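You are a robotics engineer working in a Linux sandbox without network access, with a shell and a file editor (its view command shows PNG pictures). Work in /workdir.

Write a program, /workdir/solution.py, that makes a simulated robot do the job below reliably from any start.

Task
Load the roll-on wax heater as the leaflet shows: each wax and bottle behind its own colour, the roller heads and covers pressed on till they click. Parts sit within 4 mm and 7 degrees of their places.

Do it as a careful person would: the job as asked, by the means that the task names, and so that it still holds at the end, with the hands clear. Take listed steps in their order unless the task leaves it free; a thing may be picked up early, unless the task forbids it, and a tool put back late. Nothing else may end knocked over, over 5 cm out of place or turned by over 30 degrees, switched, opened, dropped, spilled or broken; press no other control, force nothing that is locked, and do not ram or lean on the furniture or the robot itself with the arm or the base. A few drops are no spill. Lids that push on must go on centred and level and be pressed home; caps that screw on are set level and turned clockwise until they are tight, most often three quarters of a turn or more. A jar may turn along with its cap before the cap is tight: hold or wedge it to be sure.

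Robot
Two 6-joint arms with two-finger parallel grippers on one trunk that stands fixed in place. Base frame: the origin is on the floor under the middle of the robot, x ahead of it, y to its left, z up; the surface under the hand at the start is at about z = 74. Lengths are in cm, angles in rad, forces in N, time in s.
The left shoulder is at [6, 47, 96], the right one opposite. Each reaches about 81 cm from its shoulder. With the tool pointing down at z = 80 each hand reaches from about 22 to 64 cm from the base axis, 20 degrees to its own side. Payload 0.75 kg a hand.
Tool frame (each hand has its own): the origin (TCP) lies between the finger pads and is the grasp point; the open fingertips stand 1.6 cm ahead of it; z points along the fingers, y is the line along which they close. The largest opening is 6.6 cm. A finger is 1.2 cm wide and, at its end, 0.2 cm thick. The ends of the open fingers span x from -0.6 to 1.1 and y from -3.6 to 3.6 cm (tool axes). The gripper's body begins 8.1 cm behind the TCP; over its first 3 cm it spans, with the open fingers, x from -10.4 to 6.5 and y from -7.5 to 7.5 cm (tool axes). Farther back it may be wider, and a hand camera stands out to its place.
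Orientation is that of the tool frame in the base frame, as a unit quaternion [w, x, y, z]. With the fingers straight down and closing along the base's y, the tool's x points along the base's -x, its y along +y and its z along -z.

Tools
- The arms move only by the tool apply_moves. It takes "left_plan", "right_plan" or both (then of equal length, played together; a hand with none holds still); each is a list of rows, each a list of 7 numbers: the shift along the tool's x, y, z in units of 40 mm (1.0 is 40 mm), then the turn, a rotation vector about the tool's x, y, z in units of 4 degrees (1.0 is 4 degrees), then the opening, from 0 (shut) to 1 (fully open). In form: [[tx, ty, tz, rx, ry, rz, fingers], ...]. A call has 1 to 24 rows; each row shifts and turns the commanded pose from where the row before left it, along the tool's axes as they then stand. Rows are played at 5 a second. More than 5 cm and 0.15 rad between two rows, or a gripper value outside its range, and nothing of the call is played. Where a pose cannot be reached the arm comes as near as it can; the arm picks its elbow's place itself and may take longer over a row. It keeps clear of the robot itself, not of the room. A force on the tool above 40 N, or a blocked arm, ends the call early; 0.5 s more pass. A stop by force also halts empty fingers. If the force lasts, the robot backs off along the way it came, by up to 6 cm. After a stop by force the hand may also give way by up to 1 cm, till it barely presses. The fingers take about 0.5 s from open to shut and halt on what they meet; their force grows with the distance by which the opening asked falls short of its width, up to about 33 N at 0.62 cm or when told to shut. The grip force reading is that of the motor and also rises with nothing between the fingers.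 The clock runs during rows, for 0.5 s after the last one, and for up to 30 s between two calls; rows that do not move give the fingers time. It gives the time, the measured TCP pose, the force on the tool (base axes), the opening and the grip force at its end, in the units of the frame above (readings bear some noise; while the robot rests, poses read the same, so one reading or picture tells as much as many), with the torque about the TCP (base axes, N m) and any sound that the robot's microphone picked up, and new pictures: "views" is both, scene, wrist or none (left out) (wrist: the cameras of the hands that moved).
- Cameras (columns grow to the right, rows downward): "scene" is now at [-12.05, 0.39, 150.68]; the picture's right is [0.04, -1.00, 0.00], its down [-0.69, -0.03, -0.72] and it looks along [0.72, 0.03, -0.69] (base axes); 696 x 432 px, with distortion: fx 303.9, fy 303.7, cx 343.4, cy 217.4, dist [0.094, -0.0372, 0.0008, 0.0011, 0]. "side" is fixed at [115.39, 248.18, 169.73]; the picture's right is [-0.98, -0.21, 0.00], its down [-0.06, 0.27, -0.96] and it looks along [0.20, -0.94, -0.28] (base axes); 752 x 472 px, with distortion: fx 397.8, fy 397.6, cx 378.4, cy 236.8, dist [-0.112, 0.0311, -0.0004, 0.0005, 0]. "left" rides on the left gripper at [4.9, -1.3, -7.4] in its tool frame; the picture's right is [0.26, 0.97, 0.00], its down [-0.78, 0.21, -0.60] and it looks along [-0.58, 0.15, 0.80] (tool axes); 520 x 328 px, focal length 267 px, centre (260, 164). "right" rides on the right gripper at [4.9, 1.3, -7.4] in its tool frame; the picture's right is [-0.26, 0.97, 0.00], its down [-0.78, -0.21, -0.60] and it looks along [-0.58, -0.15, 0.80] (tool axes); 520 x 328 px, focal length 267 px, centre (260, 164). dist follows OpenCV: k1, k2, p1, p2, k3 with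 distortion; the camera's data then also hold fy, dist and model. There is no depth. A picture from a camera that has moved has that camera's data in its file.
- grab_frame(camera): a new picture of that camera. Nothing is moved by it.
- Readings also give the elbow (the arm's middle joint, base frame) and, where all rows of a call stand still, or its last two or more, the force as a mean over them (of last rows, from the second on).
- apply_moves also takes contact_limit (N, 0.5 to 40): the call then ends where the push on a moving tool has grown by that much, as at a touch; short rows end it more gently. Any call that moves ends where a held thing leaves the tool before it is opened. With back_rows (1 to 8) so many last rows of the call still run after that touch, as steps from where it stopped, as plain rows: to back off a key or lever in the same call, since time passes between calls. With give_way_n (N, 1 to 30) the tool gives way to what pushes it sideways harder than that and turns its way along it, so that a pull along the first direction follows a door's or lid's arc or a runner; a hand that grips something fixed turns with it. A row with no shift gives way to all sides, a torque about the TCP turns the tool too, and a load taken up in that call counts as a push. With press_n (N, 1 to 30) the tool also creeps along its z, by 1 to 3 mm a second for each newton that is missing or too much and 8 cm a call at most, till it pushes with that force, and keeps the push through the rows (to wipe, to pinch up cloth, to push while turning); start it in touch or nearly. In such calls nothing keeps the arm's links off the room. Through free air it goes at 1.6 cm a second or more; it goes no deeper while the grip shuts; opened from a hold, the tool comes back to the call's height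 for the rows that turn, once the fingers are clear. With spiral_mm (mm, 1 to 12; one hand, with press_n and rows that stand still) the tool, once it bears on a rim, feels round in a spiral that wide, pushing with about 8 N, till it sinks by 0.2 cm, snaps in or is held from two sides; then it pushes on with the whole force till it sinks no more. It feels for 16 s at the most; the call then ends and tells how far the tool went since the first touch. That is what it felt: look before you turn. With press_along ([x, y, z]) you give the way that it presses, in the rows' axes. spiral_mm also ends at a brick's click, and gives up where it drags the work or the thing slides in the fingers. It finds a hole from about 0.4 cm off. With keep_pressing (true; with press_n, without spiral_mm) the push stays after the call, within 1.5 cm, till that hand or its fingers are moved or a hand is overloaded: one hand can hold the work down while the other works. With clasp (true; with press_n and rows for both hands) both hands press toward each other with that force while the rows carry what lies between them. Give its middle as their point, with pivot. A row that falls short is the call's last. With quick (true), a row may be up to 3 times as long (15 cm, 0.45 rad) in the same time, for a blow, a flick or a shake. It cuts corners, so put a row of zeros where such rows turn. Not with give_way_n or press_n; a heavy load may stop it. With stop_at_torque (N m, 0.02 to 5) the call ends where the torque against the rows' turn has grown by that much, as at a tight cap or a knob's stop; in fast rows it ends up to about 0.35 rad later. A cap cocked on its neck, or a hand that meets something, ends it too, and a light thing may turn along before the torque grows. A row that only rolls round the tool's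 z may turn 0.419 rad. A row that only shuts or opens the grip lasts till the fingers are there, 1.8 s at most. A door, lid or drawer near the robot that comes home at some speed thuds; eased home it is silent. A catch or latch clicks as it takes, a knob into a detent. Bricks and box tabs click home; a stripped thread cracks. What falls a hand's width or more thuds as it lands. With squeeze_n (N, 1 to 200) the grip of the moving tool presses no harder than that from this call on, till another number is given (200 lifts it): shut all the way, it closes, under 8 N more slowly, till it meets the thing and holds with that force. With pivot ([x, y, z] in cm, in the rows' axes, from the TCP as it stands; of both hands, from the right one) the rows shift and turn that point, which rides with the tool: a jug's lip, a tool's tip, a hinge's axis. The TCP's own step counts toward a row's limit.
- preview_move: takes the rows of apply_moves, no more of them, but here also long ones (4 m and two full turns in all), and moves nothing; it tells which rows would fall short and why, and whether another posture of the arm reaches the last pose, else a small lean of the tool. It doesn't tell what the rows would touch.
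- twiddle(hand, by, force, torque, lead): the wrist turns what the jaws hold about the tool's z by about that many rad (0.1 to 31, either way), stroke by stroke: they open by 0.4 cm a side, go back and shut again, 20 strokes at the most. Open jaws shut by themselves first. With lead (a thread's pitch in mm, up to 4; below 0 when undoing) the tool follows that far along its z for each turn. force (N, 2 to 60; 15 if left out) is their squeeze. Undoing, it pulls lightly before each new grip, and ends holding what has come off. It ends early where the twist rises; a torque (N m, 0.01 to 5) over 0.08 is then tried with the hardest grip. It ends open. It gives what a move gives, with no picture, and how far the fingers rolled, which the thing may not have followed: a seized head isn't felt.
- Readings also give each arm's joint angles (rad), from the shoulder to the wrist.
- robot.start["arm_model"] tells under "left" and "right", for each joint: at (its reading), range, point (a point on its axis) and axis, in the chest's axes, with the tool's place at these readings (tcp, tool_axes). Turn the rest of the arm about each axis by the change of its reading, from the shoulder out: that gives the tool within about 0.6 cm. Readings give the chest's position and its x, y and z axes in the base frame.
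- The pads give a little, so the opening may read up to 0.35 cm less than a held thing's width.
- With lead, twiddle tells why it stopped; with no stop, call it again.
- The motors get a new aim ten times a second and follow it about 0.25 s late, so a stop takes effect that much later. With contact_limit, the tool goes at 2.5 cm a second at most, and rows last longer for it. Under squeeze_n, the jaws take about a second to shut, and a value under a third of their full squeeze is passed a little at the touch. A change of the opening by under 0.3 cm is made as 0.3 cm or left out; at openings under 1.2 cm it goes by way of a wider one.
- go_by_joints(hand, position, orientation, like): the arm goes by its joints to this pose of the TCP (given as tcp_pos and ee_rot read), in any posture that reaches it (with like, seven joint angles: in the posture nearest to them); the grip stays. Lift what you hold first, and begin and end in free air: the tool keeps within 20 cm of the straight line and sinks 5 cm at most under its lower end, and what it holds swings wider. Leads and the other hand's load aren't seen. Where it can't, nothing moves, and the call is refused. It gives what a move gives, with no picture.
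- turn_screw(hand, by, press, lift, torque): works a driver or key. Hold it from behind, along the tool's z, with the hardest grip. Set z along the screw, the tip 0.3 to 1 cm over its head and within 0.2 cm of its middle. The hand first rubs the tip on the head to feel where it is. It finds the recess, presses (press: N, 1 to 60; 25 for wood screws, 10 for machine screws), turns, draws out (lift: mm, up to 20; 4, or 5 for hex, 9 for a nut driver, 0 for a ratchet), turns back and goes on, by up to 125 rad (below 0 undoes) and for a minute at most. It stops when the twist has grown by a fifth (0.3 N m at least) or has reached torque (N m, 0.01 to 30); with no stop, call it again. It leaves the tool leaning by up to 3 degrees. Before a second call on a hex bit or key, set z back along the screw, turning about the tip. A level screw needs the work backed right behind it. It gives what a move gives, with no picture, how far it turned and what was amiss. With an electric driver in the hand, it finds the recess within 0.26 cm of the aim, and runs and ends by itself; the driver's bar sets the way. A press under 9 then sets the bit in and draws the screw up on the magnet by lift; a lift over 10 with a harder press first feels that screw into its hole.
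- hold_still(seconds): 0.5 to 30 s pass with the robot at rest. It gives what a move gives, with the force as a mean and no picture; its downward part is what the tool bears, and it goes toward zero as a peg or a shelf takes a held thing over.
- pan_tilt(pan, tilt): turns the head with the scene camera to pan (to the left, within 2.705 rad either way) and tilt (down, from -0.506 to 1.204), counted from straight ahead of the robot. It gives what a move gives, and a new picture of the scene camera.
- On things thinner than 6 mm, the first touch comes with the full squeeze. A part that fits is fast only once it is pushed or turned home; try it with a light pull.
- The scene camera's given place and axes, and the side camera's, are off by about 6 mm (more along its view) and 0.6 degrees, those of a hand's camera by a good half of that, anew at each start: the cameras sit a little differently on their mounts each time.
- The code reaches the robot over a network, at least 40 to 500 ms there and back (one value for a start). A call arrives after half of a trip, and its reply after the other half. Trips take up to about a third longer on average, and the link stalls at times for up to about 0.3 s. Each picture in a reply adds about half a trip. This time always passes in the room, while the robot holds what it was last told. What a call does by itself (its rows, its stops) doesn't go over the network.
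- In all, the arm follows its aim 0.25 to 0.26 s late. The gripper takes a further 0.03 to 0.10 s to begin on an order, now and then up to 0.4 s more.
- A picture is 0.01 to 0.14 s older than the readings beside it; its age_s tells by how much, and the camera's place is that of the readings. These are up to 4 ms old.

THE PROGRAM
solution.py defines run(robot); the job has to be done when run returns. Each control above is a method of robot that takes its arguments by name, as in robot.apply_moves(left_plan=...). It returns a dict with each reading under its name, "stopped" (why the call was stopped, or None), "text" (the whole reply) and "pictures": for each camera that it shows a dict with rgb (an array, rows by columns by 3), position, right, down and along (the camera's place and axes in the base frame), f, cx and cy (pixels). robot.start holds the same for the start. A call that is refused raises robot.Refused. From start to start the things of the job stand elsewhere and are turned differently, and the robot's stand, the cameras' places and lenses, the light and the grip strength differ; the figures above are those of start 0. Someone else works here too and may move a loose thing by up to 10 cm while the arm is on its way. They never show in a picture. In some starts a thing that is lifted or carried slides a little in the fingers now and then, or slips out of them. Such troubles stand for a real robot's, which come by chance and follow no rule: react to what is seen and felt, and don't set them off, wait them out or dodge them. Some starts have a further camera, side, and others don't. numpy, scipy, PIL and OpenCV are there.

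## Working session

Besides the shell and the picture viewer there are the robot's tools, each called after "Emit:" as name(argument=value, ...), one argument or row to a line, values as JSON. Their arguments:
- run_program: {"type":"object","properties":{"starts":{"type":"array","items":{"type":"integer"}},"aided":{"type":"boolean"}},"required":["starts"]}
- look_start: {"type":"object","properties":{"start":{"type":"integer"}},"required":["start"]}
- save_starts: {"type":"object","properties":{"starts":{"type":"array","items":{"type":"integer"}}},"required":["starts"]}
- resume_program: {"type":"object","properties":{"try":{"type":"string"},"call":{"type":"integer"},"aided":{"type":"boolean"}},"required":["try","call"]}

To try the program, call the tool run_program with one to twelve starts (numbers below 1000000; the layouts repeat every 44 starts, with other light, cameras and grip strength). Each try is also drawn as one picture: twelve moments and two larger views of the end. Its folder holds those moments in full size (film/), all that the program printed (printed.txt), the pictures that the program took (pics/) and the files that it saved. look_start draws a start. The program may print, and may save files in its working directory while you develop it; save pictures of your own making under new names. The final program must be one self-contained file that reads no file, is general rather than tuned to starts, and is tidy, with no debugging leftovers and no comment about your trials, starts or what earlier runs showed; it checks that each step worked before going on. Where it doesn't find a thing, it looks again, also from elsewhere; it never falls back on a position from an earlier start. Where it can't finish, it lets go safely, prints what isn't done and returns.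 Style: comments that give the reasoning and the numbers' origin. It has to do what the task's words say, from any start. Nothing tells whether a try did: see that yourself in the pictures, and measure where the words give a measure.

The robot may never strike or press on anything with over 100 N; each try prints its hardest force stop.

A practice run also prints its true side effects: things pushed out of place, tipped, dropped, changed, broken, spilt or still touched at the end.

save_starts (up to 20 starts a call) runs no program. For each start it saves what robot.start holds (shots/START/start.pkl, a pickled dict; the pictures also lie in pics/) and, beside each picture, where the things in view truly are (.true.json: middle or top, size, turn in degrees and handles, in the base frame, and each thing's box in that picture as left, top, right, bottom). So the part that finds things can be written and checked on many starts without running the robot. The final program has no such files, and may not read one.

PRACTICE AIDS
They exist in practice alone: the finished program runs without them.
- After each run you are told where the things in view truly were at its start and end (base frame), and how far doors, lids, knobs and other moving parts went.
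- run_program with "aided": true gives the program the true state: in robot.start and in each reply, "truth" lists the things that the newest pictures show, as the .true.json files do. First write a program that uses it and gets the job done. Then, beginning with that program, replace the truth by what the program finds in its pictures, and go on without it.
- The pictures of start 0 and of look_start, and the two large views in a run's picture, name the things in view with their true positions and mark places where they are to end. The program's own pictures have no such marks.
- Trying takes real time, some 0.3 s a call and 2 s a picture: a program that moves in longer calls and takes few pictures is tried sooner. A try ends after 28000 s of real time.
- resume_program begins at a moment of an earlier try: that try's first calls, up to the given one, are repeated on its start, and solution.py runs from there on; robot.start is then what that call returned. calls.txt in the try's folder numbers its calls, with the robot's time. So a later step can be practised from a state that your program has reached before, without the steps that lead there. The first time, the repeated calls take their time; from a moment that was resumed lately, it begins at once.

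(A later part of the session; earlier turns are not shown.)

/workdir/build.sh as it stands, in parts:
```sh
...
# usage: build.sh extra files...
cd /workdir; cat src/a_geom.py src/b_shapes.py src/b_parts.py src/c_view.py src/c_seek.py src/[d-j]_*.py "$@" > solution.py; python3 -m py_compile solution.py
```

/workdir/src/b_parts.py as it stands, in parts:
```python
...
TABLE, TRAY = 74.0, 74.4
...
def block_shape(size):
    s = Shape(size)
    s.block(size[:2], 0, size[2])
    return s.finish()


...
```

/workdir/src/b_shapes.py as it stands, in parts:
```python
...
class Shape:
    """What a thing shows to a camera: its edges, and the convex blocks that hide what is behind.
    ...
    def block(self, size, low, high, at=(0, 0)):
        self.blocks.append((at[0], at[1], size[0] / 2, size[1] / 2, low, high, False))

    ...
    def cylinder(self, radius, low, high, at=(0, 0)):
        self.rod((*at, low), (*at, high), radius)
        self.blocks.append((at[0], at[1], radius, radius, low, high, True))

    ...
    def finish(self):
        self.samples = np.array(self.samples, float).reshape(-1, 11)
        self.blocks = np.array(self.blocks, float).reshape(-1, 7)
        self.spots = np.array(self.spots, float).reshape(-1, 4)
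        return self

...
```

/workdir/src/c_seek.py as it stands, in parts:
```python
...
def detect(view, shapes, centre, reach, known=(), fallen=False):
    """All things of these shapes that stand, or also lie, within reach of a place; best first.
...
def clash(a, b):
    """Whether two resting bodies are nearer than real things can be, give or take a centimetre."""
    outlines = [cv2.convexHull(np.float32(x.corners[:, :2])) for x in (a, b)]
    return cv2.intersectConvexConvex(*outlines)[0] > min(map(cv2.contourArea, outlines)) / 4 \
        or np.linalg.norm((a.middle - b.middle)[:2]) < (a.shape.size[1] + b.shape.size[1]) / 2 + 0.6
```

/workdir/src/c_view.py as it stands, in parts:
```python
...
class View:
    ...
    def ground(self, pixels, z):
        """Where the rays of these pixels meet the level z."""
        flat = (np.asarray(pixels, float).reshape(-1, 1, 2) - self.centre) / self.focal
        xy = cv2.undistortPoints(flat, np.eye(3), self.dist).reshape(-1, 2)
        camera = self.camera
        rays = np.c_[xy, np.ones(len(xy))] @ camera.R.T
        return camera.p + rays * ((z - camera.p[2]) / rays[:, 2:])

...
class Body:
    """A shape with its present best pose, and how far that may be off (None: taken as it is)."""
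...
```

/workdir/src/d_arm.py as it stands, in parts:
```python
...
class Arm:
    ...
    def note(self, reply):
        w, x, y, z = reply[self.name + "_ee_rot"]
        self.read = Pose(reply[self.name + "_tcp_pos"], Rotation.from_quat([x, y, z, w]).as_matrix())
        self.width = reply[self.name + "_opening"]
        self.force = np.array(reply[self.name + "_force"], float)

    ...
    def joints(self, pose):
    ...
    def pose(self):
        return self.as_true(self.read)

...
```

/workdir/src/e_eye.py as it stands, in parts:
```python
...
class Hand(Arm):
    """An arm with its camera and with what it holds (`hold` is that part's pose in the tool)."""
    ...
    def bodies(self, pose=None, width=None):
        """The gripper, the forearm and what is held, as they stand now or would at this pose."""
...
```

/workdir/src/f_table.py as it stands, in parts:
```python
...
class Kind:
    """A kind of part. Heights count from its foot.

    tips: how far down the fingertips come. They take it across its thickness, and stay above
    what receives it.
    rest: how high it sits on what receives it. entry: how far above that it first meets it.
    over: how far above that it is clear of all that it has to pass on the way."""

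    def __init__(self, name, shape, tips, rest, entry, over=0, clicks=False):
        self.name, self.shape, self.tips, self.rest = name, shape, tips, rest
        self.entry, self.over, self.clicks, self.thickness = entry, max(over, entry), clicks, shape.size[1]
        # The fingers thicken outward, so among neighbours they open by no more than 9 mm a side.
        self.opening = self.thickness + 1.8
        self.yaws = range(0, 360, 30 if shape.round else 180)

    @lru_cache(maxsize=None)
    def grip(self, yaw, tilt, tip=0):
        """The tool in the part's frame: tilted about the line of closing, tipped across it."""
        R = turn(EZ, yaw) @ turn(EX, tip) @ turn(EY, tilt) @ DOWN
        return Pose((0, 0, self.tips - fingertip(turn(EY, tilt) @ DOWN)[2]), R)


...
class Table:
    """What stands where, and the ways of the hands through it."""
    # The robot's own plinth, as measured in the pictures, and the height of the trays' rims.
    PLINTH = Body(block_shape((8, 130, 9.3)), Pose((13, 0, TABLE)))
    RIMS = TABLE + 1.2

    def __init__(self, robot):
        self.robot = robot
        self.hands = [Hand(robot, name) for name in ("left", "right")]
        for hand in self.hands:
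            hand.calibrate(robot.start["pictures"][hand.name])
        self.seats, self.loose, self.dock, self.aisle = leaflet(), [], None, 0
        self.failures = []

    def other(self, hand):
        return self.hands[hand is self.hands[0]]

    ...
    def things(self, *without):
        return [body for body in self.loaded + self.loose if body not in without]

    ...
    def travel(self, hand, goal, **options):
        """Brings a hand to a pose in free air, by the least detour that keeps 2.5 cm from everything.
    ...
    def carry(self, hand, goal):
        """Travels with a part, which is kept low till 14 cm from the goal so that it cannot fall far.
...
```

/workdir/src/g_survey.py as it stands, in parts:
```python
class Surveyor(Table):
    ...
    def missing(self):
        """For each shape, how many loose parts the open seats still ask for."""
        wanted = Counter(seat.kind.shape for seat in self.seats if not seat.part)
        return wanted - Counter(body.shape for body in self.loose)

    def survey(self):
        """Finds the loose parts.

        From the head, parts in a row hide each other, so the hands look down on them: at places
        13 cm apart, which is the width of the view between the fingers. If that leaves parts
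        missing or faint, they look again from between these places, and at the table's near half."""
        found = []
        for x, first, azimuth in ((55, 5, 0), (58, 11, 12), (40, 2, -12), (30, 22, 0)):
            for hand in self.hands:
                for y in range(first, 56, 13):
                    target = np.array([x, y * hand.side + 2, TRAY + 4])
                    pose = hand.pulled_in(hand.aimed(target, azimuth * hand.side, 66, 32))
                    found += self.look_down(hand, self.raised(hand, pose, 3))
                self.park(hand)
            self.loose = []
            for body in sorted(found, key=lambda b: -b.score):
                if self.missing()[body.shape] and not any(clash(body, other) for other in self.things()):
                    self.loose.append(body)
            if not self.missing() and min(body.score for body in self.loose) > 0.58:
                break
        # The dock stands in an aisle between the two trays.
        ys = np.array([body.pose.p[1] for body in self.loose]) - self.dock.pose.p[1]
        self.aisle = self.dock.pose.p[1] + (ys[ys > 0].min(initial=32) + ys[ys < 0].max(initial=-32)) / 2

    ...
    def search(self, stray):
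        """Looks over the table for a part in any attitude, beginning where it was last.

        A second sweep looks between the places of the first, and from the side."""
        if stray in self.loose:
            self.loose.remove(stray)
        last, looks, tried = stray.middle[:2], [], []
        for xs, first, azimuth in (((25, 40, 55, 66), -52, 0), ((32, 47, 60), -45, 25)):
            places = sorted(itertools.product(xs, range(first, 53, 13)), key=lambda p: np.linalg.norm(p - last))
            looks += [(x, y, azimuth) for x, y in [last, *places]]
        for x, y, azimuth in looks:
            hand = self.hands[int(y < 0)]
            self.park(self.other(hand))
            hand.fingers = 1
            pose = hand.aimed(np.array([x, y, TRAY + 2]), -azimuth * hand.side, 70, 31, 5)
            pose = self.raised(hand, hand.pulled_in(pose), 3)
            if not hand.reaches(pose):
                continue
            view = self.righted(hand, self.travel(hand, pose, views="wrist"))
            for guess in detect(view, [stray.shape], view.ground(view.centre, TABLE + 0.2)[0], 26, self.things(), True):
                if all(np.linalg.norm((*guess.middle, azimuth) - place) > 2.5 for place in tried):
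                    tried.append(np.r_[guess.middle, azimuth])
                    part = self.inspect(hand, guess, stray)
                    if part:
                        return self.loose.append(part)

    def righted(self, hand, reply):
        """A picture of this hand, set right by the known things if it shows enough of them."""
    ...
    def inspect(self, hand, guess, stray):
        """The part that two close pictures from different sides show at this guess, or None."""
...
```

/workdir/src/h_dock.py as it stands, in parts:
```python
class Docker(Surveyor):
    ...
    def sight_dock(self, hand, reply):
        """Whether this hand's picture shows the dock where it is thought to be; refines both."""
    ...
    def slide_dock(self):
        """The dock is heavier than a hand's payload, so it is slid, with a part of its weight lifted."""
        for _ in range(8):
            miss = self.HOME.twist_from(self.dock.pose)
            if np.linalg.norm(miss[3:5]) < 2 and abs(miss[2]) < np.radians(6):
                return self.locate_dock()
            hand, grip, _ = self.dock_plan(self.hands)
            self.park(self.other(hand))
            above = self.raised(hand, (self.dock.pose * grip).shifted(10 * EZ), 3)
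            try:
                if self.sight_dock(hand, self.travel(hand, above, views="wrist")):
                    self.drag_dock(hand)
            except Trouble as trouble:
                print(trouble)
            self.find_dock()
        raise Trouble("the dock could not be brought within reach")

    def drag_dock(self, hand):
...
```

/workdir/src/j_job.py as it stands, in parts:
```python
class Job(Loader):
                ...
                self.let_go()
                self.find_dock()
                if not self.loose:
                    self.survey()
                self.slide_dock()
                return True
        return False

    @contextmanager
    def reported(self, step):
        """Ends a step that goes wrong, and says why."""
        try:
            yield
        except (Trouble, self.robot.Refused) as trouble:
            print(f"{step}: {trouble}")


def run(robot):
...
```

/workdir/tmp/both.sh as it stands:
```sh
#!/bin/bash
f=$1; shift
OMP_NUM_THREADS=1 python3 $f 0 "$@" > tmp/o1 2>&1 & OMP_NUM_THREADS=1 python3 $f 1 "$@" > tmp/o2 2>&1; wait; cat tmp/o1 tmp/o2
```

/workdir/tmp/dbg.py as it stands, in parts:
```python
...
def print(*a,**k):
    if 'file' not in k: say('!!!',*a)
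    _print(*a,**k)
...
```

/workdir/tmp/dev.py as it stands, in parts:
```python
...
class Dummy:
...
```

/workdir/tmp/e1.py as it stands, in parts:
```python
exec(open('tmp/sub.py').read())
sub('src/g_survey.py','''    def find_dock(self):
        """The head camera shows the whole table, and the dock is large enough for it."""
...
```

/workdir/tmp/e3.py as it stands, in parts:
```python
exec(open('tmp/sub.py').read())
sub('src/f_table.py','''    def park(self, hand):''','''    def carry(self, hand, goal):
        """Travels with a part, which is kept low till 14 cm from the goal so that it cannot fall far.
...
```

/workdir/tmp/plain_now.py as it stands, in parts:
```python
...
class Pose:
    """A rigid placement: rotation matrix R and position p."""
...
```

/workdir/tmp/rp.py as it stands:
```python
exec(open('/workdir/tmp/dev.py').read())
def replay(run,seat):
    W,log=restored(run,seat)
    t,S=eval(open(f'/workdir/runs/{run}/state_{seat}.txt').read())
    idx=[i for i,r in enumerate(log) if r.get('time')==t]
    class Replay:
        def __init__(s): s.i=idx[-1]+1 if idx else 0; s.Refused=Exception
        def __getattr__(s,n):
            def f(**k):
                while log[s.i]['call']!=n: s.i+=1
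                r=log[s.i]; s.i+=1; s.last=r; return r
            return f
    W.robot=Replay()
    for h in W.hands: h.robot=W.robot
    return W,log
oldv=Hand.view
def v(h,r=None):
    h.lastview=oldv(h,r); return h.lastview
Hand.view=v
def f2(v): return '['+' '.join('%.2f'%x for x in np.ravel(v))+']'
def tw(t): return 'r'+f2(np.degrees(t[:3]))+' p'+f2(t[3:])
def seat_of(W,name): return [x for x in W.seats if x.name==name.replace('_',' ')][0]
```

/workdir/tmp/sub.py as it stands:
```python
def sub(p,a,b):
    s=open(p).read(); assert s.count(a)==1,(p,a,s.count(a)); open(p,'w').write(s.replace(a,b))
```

```bash
cd /workdir && cat > tmp/t74.py <<'E'
import pickle,numpy as np
for k in (0,1):
  for run,F in pickle.load(open(f'tmp/sv{k}.pkl','rb')):
    C=[]
    for f in sorted(F,key=lambda f:-f[3]):
        for c in C:
            if c[0][1]==f[1] and np.linalg.norm(np.subtract(c[0][2],f[2]))<3: c.append(f); break
        else: C.append([f])
    tr=sorted([(c[0][3],len(c),c[0][1]) for c in C if c[0][7]]); fa=sorted([(c[0][3],len(c),c[0][1],c[0][2],c[0][4:7]) for c in C if not c[0][7]],reverse=True)
    print(run,len(tr),'singles',[t for t in tr if t[1]==1],'low',tr[:2],'FALSE',[(f[0],f[1],f[2],f[4]) for f in fa[:3]])
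E
python3 tmp/t74.py
```

```text
026_start10 14 singles [(0.82, 1, 3)] low [(0.65, 3, 5), (0.7, 2, 6)] FALSE [(0.59, 1, 6, (0.81, 0.4, 0.92)), (0.49, 2, 9, (0.58, 0.36, 0.6)), (0.49, 1, 9, (0.65, 0.27, 0.75))]
026_start8 14 singles [(0.67, 1, 0)] low [(0.67, 1, 0), (0.7, 2, 6)] FALSE [(0.66, 1, 4, (0.59, 0.37, 0.91)), (0.54, 1, 9, (0.65, 0.35, 0.71)), (0.5, 1, 9, (0.67, 0.33, 0.62))]
028_start20 14 singles [(0.73, 1, 6), (0.75, 1, 6)] low [(0.68, 3, 0), (0.73, 1, 6)] FALSE [(0.63, 1, 6, (0.54, 0.47, 0.76)), (0.6, 1, 4, (0.52, 0.34, 0.88)), (0.56, 1, 9, (0.66, 0.37, 0.72))]
028_start22 14 singles [] low [(0.73, 2, 0), (0.73, 3, 6)] FALSE [(0.51, 1, 9, (0.61, 0.29, 0.64)), (0.5, 1, 9, (0.65, 0.32, 0.63)), (0.48, 1, 9, (0.72, 0.26, 0.7))]
028_start24 14 singles [(0.74, 1, 6), (0.81, 1, 3)] low [(0.61, 2, 6), (0.74, 1, 6)] FALSE [(0.54, 1, 4, (0.48, 0.36, 0.69)), (0.51, 1, 4, (0.54, 0.28, 0.59)), (0.5, 1, 13, (0.53, 0.26, 1.0))]
028_start26 14 singles [(0.71, 1, 0), (0.79, 1, 0)] low [(0.68, 2, 6), (0.71, 1, 0)] FALSE [(0.53, 1, 9, (0.66, 0.39, 0.66)), (0.53, 1, 9, (0.68, 0.34, 0.65)), (0.5, 1, 9, (0.69, 0.32, 0.63))]
028_start28 14 singles [(0.74, 1, 6), (0.83, 1, 3)] low [(0.65, 3, 13), (0.74, 1, 6)] FALSE [(0.59, 1, 4, (0.69, 0.41, 0.8)), (0.57, 1, 9, (0.62, 0.34, 1.0)), (0.54, 1, 4, (0.61, 0.34, 0.68))]
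028_start30 14 singles [(0.79, 1, 12), (0.82, 1, 9)] low [(0.72, 2, 6), (0.75, 2, 6)] FALSE [(0.54, 1, 6, (0.48, 0.3, 0.85)), (0.5, 1, 9, (0.64, 0.29, 0.68)), (0.5, 1, 9, (0.72, 0.33, 0.74))]
029_start20 14 singles [(0.72, 1, 6), (0.74, 1, 6)] low [(0.68, 3, 0), (0.72, 1, 6)] FALSE [(0.61, 1, 4, (0.54, 0.35, 0.88)), (0.59, 1, 6, (0.61, 0.4, 0.82)), (0.57, 1, 9, (0.77, 0.41, 0.77))]
029_start25 14 singles [] low [(0.74, 2, 0), (0.74, 2, 12)] FALSE [(0.58, 1, 4, (0.61, 0.3, 0.86)), (0.5, 1, 9, (0.56, 0.35, 0.57)), (0.5, 1, 9, (0.5, 0.33, 0.59))]
029_start30 14 singles [(0.79, 1, 12), (0.81, 1, 9)] low [(0.72, 2, 6), (0.74, 2, 6)] FALSE [(0.52, 1, 4, (0.6, 0.37, 0.6)), (0.51, 2, 9, (0.66, 0.29, 0.7)), (0.5, 1, 9, (0.74, 0.33, 0.62))]
029_start32 14 singles [(0.75, 1, 0)] low [(0.69, 2, 0), (0.74, 3, 13)] FALSE [(0.54, 2, 9, (0.73, 0.4, 0.61)), (0.51, 2, 9, (0.63, 0.28, 0.75)), (0.51, 1, 9, (0.68, 0.31, 0.69))]
033_start34 13 singles [(0.74, 1, 6)] low [(0.71, 2, 0), (0.73, 2, 6)] FALSE [(0.78, 3, 5, (0.72, 0.43, 1.0)), (0.55, 1, 9, (0.76, 0.45, 0.58)), (0.49, 1, 9, (0.62, 0.3, 0.63))]
033_start36 14 singles [] low [(0.71, 2, 5), (0.72, 3, 0)] FALSE [(0.57, 1, 9, (0.74, 0.43, 0.65)), (0.52, 1, 4, (0.53, 0.35, 0.57)), (0.51, 1, 9, (0.68, 0.31, 0.76))]
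033_start38 14 singles [(0.87, 1, 9)] low [(0.64, 2, 6), (0.64, 2, 6)] FALSE [(0.64, 1, 6, (0.53, 0.44, 0.88)), (0.51, 1, 9, (0.7, 0.36, 0.58)), (0.49, 1, 9, (0.6, 0.32, 0.77))]
026_start7 14 singles [(0.8, 1, 3)] low [(0.7, 2, 6), (0.71, 2, 0)] FALSE [(0.53, 1, 9, (0.73, 0.39, 0.59)), (0.53, 1, 6, (0.44, 0.34, 0.77)), (0.51, 1, 9, (0.72, 0.35, 0.62))]
026_start9 14 singles [(0.82, 1, 3)] low [(0.71, 3, 6), (0.72, 3, 6)] FALSE [(0.6, 1, 6, (0.53, 0.37, 0.79)), (0.53, 1, 9, (0.73, 0.36, 0.63)), (0.51, 1, 9, (0.67, 0.29, 0.75))]
028_start21 14 singles [(0.79, 1, 3)] low [(0.72, 3, 6), (0.73, 4, 6)] FALSE [(0.52, 1, 9, (0.63, 0.33, 0.66)), (0.48, 2, 9, (0.57, 0.33, 0.63)), (0.47, 2, 9, (0.64, 0.26, 0.72))]
028_start23 14 singles [(0.81, 1, 9), (0.82, 1, 0)] low [(0.71, 2, 5), (0.71, 2, 6)] FALSE [(0.6, 1, 4, (0.49, 0.31, 0.82)), (0.51, 1, 9, (0.76, 0.36, 0.66)), (0.5, 1, 9, (0.59, 0.32, 0.61))]
028_start25 14 singles [] low [(0.71, 3, 6), (0.72, 2, 12)] FALSE [(0.61, 1, 4, (0.61, 0.29, 0.97)), (0.56, 1, 0, (0.58, 0.29, 0.78)), (0.55, 1, 9, (0.59, 0.39, 0.6))]
028_start27 14 singles [(0.72, 1, 6), (0.8, 1, 3)] low [(0.61, 3, 6), (0.71, 2, 9)] FALSE [(0.57, 1, 6, (0.49, 0.28, 0.86)), (0.54, 1, 6, (0.53, 0.3, 0.85)), (0.53, 1, 9, (0.67, 0.38, 0.58))]
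028_start29 14 singles [(0.81, 1, 4)] low [(0.72, 3, 6), (0.73, 3, 6)] FALSE [(0.47, 1, 6, (0.65, 0.26, 0.91)), (0.46, 1, 9, (0.65, 0.28, 0.65))]
028_start31 14 singles [(0.76, 1, 13), (0.82, 1, 3)] low [(0.69, 3, 5), (0.7, 4, 6)] FALSE [(0.53, 1, 9, (0.44, 0.27, 0.78)), (0.48, 1, 9, (0.58, 0.28, 0.71))]
029_start23 14 singles [(0.8, 1, 9), (0.83, 1, 0)] low [(0.68, 2, 6), (0.69, 2, 5)] FALSE [(0.63, 1, 4, (0.55, 0.36, 0.85)), (0.51, 1, 9, (0.59, 0.31, 0.66)), (0.48, 1, 9, (0.64, 0.25, 0.72))]
029_start26 14 singles [(0.73, 1, 0), (0.79, 1, 0)] low [(0.67, 2, 6), (0.73, 1, 0)] FALSE [(0.56, 1, 6, (0.47, 0.28, 0.84)), (0.53, 1, 9, (0.7, 0.35, 0.7)), (0.52, 2, 9, (0.72, 0.38, 0.75))]
029_start31 14 singles [(0.76, 1, 13)] low [(0.68, 3, 5), (0.7, 4, 6)] FALSE [(0.51, 1, 9, (0.46, 0.27, 0.76))]
029_start33 14 singles [] low [(0.65, 3, 6), (0.7, 2, 6)] FALSE []
033_start35 14 singles [(0.82, 1, 3), (0.83, 1, 4)] low [(0.64, 3, 6), (0.73, 3, 0)] FALSE [(0.47, 1, 9, (0.64, 0.31, 0.62))]
033_start37 14 singles [(0.74, 1, 0)] low [(0.6, 2, 6), (0.68, 3, 0)] FALSE [(0.55, 1, 6, (0.48, 0.35, 0.71)), (0.54, 1, 9, (0.7, 0.31, 0.76)), (0.53, 2, 9, (0.64, 0.36, 0.63))]
```

```bash
cd /workdir && cat > tmp/t75.py <<'E'
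exec(open('/workdir/tmp/rp.py').read())
import os
runs=sorted(r for r in os.listdir('runs') if r[:3] in('029','033','028','026','027') and os.path.exists(f'runs/{r}/log.pkl'))
st=pickle.load(open(f'/workdir/shots/0/start.pkl','rb')); H={n:Hand(Dummy(st),n) for n in('left','right')}
out=[]
for run in runs[int(sys.argv[1])::2]:
    f=open(f'runs/{run}/log.pkl','rb'); i=0
    while True:
        try: r=pickle.load(f)
        except Exception: break
        i+=1
        if r['call']!='apply_moves': continue
        n='left' if 'left_plan' in r['args'] else 'right'; h=H[n]; h.note(r)
        m=re.search(r'out of reach[^\n]*',r['text'])
        P=np.vstack([b.pose.carry(b.shape.hull) for b in h.bodies(h.read)])
        d=np.linalg.norm(P[:,:2]-h.shoulder[:2],axis=1); k=P[:,2]<103
        out.append((run,i,n,d[k].min(initial=99),np.linalg.norm((h.read.p-h.shoulder)[:2]),h.read.p,np.degrees(h.joints(h.read)),m and m[0][45:]))
pickle.dump(out,open(f'tmp/ped{sys.argv[1]}.pkl','wb'))
E
tmp/both.sh tmp/t75.py; python3 - <<'E'
import pickle,numpy as np
np.set_printoptions(precision=0,suppress=True,linewidth=200)
O=pickle.load(open('/workdir/tmp/ped0.pkl','rb'))+pickle.load(open('/workdir/tmp/ped1.pkl','rb'))
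print(len(O))
for o in O:
    if o[7]: print(o[0],o[1],o[2],'%.1f %.1f'%o[3:5],o[5],o[6],o[7])
ok=sorted([o for o in O if not o[7]],key=lambda o:o[3])
for o in ok[:12]: print(o[0],o[1],o[2],'%.1f %.1f'%o[3:5],o[5],o[6])
print(np.percentile([o[3] for o in ok],[0.1,0.5,1,2,5]).round(1).tolist())
E
```

```text
14122
028_start30 21 right 34.7 51.5 [38. -7. 77.] [52. 52. 75. -5. 43. 22.] n: row 1 (row 1: the arm can't take that pose from this posture; short by 0.0 cm and 0.07 rad)
029_start30 21 right 34.7 51.4 [38. -7. 77.] [53. 52. 75. -5. 44. 22.] n: row 1 (row 1: the arm can't take that pose from this posture; short by 0.0 cm and 0.07 rad)
033_start38 380 left 7.0 13.3 [13. 35. 91.] [-75. -18. 138.  10.  71. -94.] n: row 6 (row 6: the arm would meet the robot's body; short by 1.8 cm and 0.087 rad)
033_start38 381 left 7.0 13.3 [13. 35. 91.] [-75. -18. 138.  10.  71. -93.] n: row 1 (row 1: the arm would meet the robot's body; short by 2.8 cm and 0.035 rad)
033_start38 382 left 7.0 13.3 [13. 35. 91.] [-75. -18. 138.  10.  71. -94.] n: row 1 (row 1: the arm would meet the robot's body; short by 2.8 cm and 0.035 rad)
033_start38 383 left 7.0 13.3 [13. 35. 91.] [-75. -18. 138.  10.  71. -94.] n: row 1 (row 1: the arm would meet the robot's body; short by 2.7 cm and 0.035 rad)
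033_start38 384 left 7.0 13.3 [13. 35. 91.] [-75. -18. 138.  10.  71. -94.] n: row 1 (row 1: the arm would meet the robot's body; short by 2.7 cm and 0.035 rad)
026_start7 559 right 43.5 53.0 [ 44. -10.  84.] [44. 63. 39.  1. 88. -5.] n: row 1 (row 1: the arm would meet the other arm; short by 0.3 cm and 0.035 rad)
026_start9 170 right 18.7 32.7 [ 32. -27.  84.] [ 60.  21. 132. -81.  39. -36.] n: row 6 (row 6: the arm would meet the robot's body; short by 1.0 cm and 0.0 rad)
026_start9 178 right 18.0 32.8 [ 32. -27.  84.] [ 60.  19. 133. -85.  38. -33.] n: row 6 (row 6: the arm would meet the robot's body; short by 0.8 cm and 0.0 rad)
026_start9 187 right 17.8 31.9 [ 31. -28.  84.] [ 61.  19. 134. -82.  39. -35.] n: row 5 (row 5: the arm would meet the robot's body; short by 0.3 cm and 0.0 rad)
026_start9 196 right 17.8 32.5 [ 32. -27.  84.] [ 59.  19. 134. -85.  38. -33.] n: row 6 (row 6: the arm would meet the robot's body; short by 0.7 cm and 0.0 rad)
026_start9 205 right 18.0 32.0 [ 31. -27.  84.] [ 61.  18. 134. -84.  39. -32.] n: row 5 (row 5: the arm would meet the robot's body; short by 0.4 cm and 0.0 rad)
026_start9 214 right 17.4 32.1 [ 31. -27.  84.] [ 61.  18. 134. -85.  39. -31.] n: row 5 (row 5: the arm would meet the robot's body; short by 0.5 cm and 0.0 rad)
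026_start9 505 right 18.0 32.1 [ 31. -27.  84.] [ 61.  19. 133. -82.  40. -35.] n: row 6 (row 6: the arm would meet the robot's body; short by 0.9 cm and 0.0 rad)
026_start9 509 right 18.1 31.8 [ 31. -27.  84.] [ 63.  19. 133. -79.  42. -36.] n: row 5 (row 5: the arm would meet the robot's body; short by 0.8 cm and 0.0 rad)
026_start9 519 right 18.4 32.3 [ 31. -27.  84.] [ 63.  20. 132. -80.  42. -35.] n: row 5 (row 5: the arm would meet the robot's body; short by 0.7 cm and 0.0 rad)
026_start9 528 right 18.5 32.5 [ 31. -27.  84.] [ 62.  20. 132. -81.  41. -36.] n: row 6 (row 6: the arm would meet the robot's body; short by 0.9 cm and 0.0 rad)
026_start9 537 right 18.4 32.5 [ 32. -27.  84.] [ 61.  20. 132. -82.  40. -35.] n: row 6 (row 6: the arm would meet the robot's body; short by 0.9 cm and 0.0 rad)
026_start9 546 right 18.2 32.4 [ 31. -27.  84.] [ 62.  19. 132. -81.  41. -35.] n: row 5 (row 5: the arm would meet the robot's body; short by 0.5 cm and 0.0 rad)
026_start9 555 right 18.3 32.2 [ 31. -27.  84.] [ 63.  20. 132. -80.  42. -35.] n: row 5 (row 5: the arm would meet the robot's body; short by 0.6 cm and 0.0 rad)
033_start2010 21 right 34.6 51.4 [38. -7. 77.] [52. 52. 76. -5. 43. 21.] n: row 1 (row 1: the arm can't take that pose from this posture; short by 0.0 cm and 0.052 rad)
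028_start30 803 right 9.6 13.2 [ 17. -40.  97.] [ 25. -24. 128.   3.  87.  25.]
026_start7 647 left 9.7 13.7 [18. 53. 97.] [ 23. -24. 128.   3.  84.  28.]
028_start30 133 right 9.8 13.5 [ 18. -40.  98.] [ 25. -23. 127.   3.  87.  26.]
026_start7 270 right 9.8 13.3 [ 17. -40.  98.] [ 22. -24. 126.   6.  89.  20.]
028_start30 137 left 9.9 13.6 [18. 40. 97.] [-23. -22. 127.  -6.  87. -23.]
026_start7 642 right 9.9 13.6 [ 18. -40.  97.] [ 21. -24. 128.   7.  85.  20.]
028_start30 819 right 9.9 13.1 [ 18. -53.  97.] [-22. -25. 128.  -4.  87. -20.]
026_start7 388 left 10.0 13.7 [18. 53. 97.] [ 23. -23. 128.   2.  85.  27.]
026_start7 383 right 10.0 13.3 [ 18. -41.  97.] [ 20. -23. 128.   5.  87.  19.]
028_start30 801 left 10.0 13.8 [18. 40. 97.] [-21. -22. 127.  -8.  87. -20.]
026_start7 652 right 10.0 13.0 [ 18. -53.  97.] [-28. -23. 128.   1.  87. -27.]
028_start30 817 left 10.1 12.8 [18. 52. 97.] [ 24. -24. 128.  -0.  88.  22.]
[10.3, 14.9, 15.3, 15.7, 17.8]
```

```bash
cd /workdir && cat > tmp/e2.py <<'E'
exec(open('tmp/sub.py').read())
sub('src/b_parts.py','''@lru_cache
def gripper_shape''','''def plinth_shape():
    """The front of the robot's own plinth, and the pedestals of the arms, whose axes are at x = 0."""
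    s = Shape((22, 130, 29))
    s.block((8, 130), 0, 9.3, (7, 0))
    for y in (-47, 47):
        s.cylinder(7, 9.3, 29, (0, y))
    return s.finish()


@lru_cache
def gripper_shape''')
sub('src/f_table.py','''    # The robot's own plinth, as measured in the pictures, and the height of the trays' rims.
    PLINTH = Body(block_shape((8, 130, 9.3)), Pose((13, 0, TABLE)))
    RIMS = TABLE + 1.2
''','''    PLINTH = Body(plinth_shape(), Pose((6, 0, TABLE)))
    # The trays themselves are not modelled: a hand in free air stays above their rims.
    RIMS = TABLE + 1.2
''')
blk='''
    @contextmanager
    def reported(self, step):
        """Ends a step that goes wrong, and says why."""
        try:
            yield
        except (Trouble, self.robot.Refused) as trouble:
            print(f"{step}: {trouble}")
'''
sub('src/j_job.py',blk,'')
sub('src/f_table.py','''        self.failures = []
''','''        self.failures = []
'''+blk)
sub('src/h_dock.py','''            try:
                if self.sight_dock(hand, self.travel(hand, above, views="wrist")):
                    self.drag_dock(hand)
            except Trouble as trouble:
                print(trouble)
''','''            with self.reported("sliding the dock"):
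                if self.sight_dock(hand, self.travel(hand, above, views="wrist")):
                    self.drag_dock(hand)
''')
sub('src/g_survey.py','''            self.loose = []
            for body in sorted(found, key=lambda b: -b.score):
                if self.missing()[body.shape] and not any(clash(body, other) for other in self.things()):
                    self.loose.append(body)
            if not self.missing() and min(body.score for body in self.loose) > 0.58:
                break
''','''            # What only looks like a part, such as a lamp mirrored in a cover, seldom does so twice.
            trust = {body: body.score + 0.08 * any(
                other is not body and other.shape is body.shape and clash(body, other) for other in found) for body in found}
            self.loose = []
            for body in sorted(found, key=trust.get, reverse=True):
                if self.missing()[body.shape] and not any(clash(body, other) for other in self.things()):
                    self.loose.append(body)
            if not self.missing() and min(map(trust.get, self.loose)) > 0.65:
                break
''')
sub('src/g_survey.py','''            view = self.righted(hand, self.travel(hand, pose, views="wrist"))
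            for guess in detect(view, [stray.shape], view.ground(view.centre, TABLE + 0.2)[0], 26, self.things(), True):
                if all(np.linalg.norm((*guess.middle, azimuth) - place) > 2.5 for place in tried):
                    tried.append(np.r_[guess.middle, azimuth])
                    part = self.inspect(hand, guess, stray)
                    if part:
                        return self.loose.append(part)
''','''            with self.reported("looking for a part"):
                view = self.righted(hand, self.travel(hand, pose, views="wrist"))
                middle = view.ground(view.centre, TABLE + 0.2)[0]
                for guess in detect(view, [stray.shape], middle, 26, self.things(), fallen=True):
                    if all(np.linalg.norm((*guess.middle, azimuth) - place) > 2.5 for place in tried):
                        tried.append(np.r_[guess.middle, azimuth])
                        if part := self.inspect(hand, guess, stray):
                            return self.loose.append(part)
''')
E
python3 tmp/e2.py; ./build.sh; sed -n '/SEAT rose cover/,/SEAT honey cover/p' runs/033_start35/debug.txt | cut -c1-230; cat runs/033_start35/printed.txt
```

```text
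#369 SEAT rose cover t 921.6 cpu 147
  #369 seize plan left [51.08 31.15 77.23] lean 1 tool tilt 1 w 3.8/5.6 true [51.1, 31.0, 77.4] tilt 0 yaw -91.0
  #370 confirm True r[0.02 0.00 0.41] p[-0.05 0.11 -0.00] err [0.01 -0.00 0.03] [-0.01 1.95 0.50]
  #371 confirm True r[0.02 0.04 0.01] p[0.08 -0.18 -0.04] err [-0.01 -0.00 -0.04] [-0.58 1.93 0.54]
      #374 l miss r[-0.08 0.56 -0.17] p[-0.20 -0.08 -0.40] F [3.60 -1.70 -2.40] w 3.68 
      #376 l miss r[-0.52 0.59 -0.22] p[-0.40 -0.08 0.07] F [-2.30 3.30 -1.60] w 3.68 
      #377 l miss r[-0.16 0.22 -0.47] p[-0.27 -0.16 0.30] F [-3.50 5.20 -1.00] w 3.68 
   #381 v3 mid [-0.00 0.36 20.66] foot [-0.10 0.33 17.74] yaw -1.2 lean 2.0 sup 0.66/182 true mid [0.19 0.70 20.80] yaw 0 tilt 3 | chg r[1.75 -0.56 0.69] p[-0.19 0.37 0.25]
      #382 l miss r[-0.48 -0.05 -0.23] p[-0.18 -0.16 0.23] F [0.70 -0.60 0.30] w 3.68 
      #383 l miss r[0.01 0.28 -0.40] p[-0.22 0.10 -0.20] F [0.60 -1.40 1.10] w 3.68 
      #384 l miss r[-0.07 0.20 -0.24] p[-0.17 0.08 -0.03] F [-1.70 -0.80 0.60] w 3.68 
      #385 l miss r[0.01 0.11 -0.08] p[-0.16 0.05 0.04] F [-0.80 1.00 0.30] w 3.68 
      #386 l miss r[-0.15 -0.21 -0.08] p[0.13 -0.08 0.03] F [-0.70 1.70 0.50] w 3.68 
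   #390 v3 mid [-0.02 0.85 17.61] foot [-0.07 0.90 14.69] yaw -1.6 lean 1.2 sup 0.64/167 true mid [0.08 1.10 18.20] yaw 0 tilt 2 | chg r[1.64 -1.25 -0.21] p[-0.48 0.22 -0.03]
      #391 l miss r[-0.07 -0.13 0.29] p[0.11 0.01 0.13] F [-0.20 -1.90 0.50] w 3.68 
      #392 l miss r[-0.16 -0.05 -0.03] p[0.11 -0.08 0.13] F [0.30 -1.70 1.10] w 3.68 
      #393 l miss r[0.01 -0.21 0.13] p[-0.02 -0.00 -0.09] F [0.60 -1.00 0.80] w 3.68 
   #397 v3 mid [-0.12 0.61 13.73] foot [-0.09 0.58 10.81] yaw 0.7 lean 0.9 sup 0.70/165 true mid [-0.01 0.80 13.80] yaw 1 tilt 2 | chg r[-1.14 -0.78 -0.18] p[-0.38 0.09 0.64]
      #398 l miss r[-0.14 0.14 0.10] p[0.04 0.01 -0.01] F [-0.20 -0.40 0.20] w 3.68 
   #402 v3 mid [-0.02 0.78 13.21] foot [-0.03 0.75 10.29] yaw -0.1 lean 0.6 sup 0.71/167 true mid [-0.02 0.90 13.30] yaw 0 tilt 2 | chg r[-0.29 0.28 0.28] p[-0.37 0.03 0.26]
      #403 l miss r[0.11 -0.41 0.01] p[0.23 0.01 0.41] F [-0.20 -0.40 12.90] w 3.68 
      #404 l miss r[-0.05 -0.25 0.02] p[0.23 -0.00 0.41] F [-1.70 2.50 12.70] w 3.68 
      #405 l miss r[0.68 0.32 -0.08] p[0.47 0.10 0.33] F [0.10 -3.00 11.10] w 3.7 
      #406 l miss r[0.04 -0.16 0.58] p[0.01 0.11 0.37] F [2.00 -5.70 4.20] w 3.7 
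      #407 l miss r[-0.20 -0.41 0.75] p[-0.00 0.16 0.38] F [1.50 -4.80 8.70] w 3.7 
      #408 l miss r[-0.29 -0.49 0.75] p[-0.01 0.18 0.37] F [0.70 -1.50 10.70] w 3.7 
      #409 l miss r[-0.37 -0.57 0.59] p[-0.03 0.17 0.37] F [1.10 -5.90 18.60] w 3.7 
      #410 l miss r[-0.29 -0.49 0.59] p[-0.04 0.17 0.36] F [1.50 -3.60 18.60] w 3.7 
      #411 l miss r[-0.45 -0.65 0.59] p[-0.07 0.12 0.35] F [1.60 -6.60 26.00] w 3.7 
      #412 l miss r[-0.53 -0.57 0.59] p[-0.07 0.09 0.33] F [4.20 -7.30 33.90] w 3.7 
      #413 l miss r[0.28 -0.24 0.58] p[-0.02 0.32 0.14] F [-1.50 0.60 -3.30] w 3.7 
      #414 l miss r[0.20 -0.32 0.74] p[0.09 0.29 0.36] F [-1.50 0.90 -1.60] w 5.59 
   #418 v2 mid [-0.54 1.09 12.71] foot [-0.56 1.17 9.79] yaw -0.7 lean 1.6 sup 0.70/111 true mid [-0.42 1.19 12.80] yaw 0 tilt 1 | chg r[0.42 -1.28 -1.04] p[0.44 0.14 0.14]
!!! rose cover: the cover does not sit as it should
  #419 seize plan right [29.11 1.22 86.71] lean 2 tool tilt 2 w 3.8/5.6 true [28.9, 1.0, 86.8] tilt 1 yaw -91.0
  #421 confirm True r[0.00 0.00 0.13] p[-0.42 0.83 -0.03] err [-0.00 -0.01 0.20] [-0.83 0.18 1.04]
  #422 confirm True r[-0.00 0.01 -0.39] p[-0.07 -0.06 0.01] err [-0.00 0.00 -0.08] [1.23 -0.78 1.02]
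      #425 r miss r[-0.65 0.32 0.08] p[0.11 0.21 -0.48] F [-2.20 -3.30 -2.40] w 3.68 
      #426 r miss r[-0.36 -0.00 0.28] p[0.29 0.31 -0.43] F [2.40 4.20 -0.20] w 3.68 
   #431 v3 mid [0.63 1.56 19.69] foot [0.64 1.38 16.77] yaw 2.3 lean 3.5 sup 0.61/158 true mid [0.67 1.61 20.00] yaw 2 tilt 4 | chg r[3.83 -0.10 1.55] p[0.07 -0.52 0.09]
      #432 r miss r[-0.11 -0.19 0.23] p[0.25 0.10 0.03] F [0.30 -1.20 0.40] w 3.68 
      #433 r miss r[0.14 0.05 -0.25] p[0.00 -0.03 0.14] F [0.10 0.80 1.10] w 3.68 
      #434 r miss r[0.06 -0.03 -0.25] p[-0.01 -0.06 0.06] F [1.10 0.80 0.70] w 3.68 
      #435 r miss r[0.05 -0.03 0.39] p[0.03 -0.01 0.10] F [-0.10 1.30 1.90] w 3.68 
      #436 r miss r[-0.01 -0.12 -0.42] p[-0.05 -0.04 0.01] F [1.50 0.80 1.30] w 3.68 
   #440 v3 mid [0.00 0.82 18.02] foot [0.02 0.80 15.09] yaw -1.6 lean 0.5 sup 0.59/162 true mid [-0.01 0.80 18.10] yaw -1 tilt 3 | chg r[0.66 -1.61 -1.81] p[-0.14 -0.14 0.24]
      #441 r miss r[0.14 -0.06 -0.32] p[-0.02 -0.00 -0.02] F [-0.60 0.90 1.10] w 3.68 
      #442 r miss r[0.06 0.02 -0.16] p[-0.10 -0.00 -0.14] F [-0.30 -0.30 0.90] w 3.68 
      #443 r miss r[0.13 -0.06 0.01] p[-0.02 0.13 0.12] F [-0.20 0.60 1.30] w 3.68 
   #447 v3 mid [-0.16 0.74 13.36] foot [-0.09 0.72 10.43] yaw -1.8 lean 1.5 sup 0.65/159 true mid [-0.21 0.70 13.40] yaw -1 tilt 2 | chg r[-1.77 -1.27 -3.07] p[-0.38 -0.38 0.33]
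      #448 r miss r[0.24 -0.01 0.06] p[-0.07 0.20 0.46] F [1.10 0.70 11.10] w 3.68 
      #449 r miss r[0.41 0.15 -0.10] p[-0.07 0.17 0.44] F [-1.50 -2.40 14.30] w 3.68 
  #450 TROUBLE the right arm: stopped in row 2 (right hand): it sank and bears again, or is held from two sides 
      #451 r miss r[0.17 0.39 -0.27] p[-0.04 -0.10 -0.19] F [2.30 4.70 7.70] w 3.68 
      #452 r miss r[0.18 0.23 -0.43] p[-0.09 -0.13 -0.21] F [3.20 6.00 11.30] w 3.68 
      #453 r miss r[0.17 0.23 -0.27] p[-0.10 -0.16 -0.23] F [0.60 -0.80 13.50] w 3.68 
      #454 r miss r[0.17 0.23 -0.11] p[-0.07 -0.22 -0.33] F [3.10 2.80 20.30] w 3.68 {'heard': 'snap'}
      #455 r miss r[-0.08 0.31 -0.11] p[-0.03 -0.18 -0.01] F [-2.10 -4.10 8.70] w 3.68 
      #456 r miss r[-0.89 0.63 -0.13] p[-0.09 -0.29 -0.86] F [0.10 0.90 0.70] w 5.59 
   #460 v2 mid [-0.05 0.61 12.05] foot [0.02 0.72 9.13] yaw -1.5 lean 2.5 sup 0.62/117 true mid [-0.01 0.70 12.20] yaw -1 tilt 0 | chg r[-1.19 -2.48 -0.67] p[0.06 0.15 -0.05]
#460 SEAT honey cover t 1170.2 cpu 187
rose cover: the cover does not sit as it should
not done: [] rss MB 368
```

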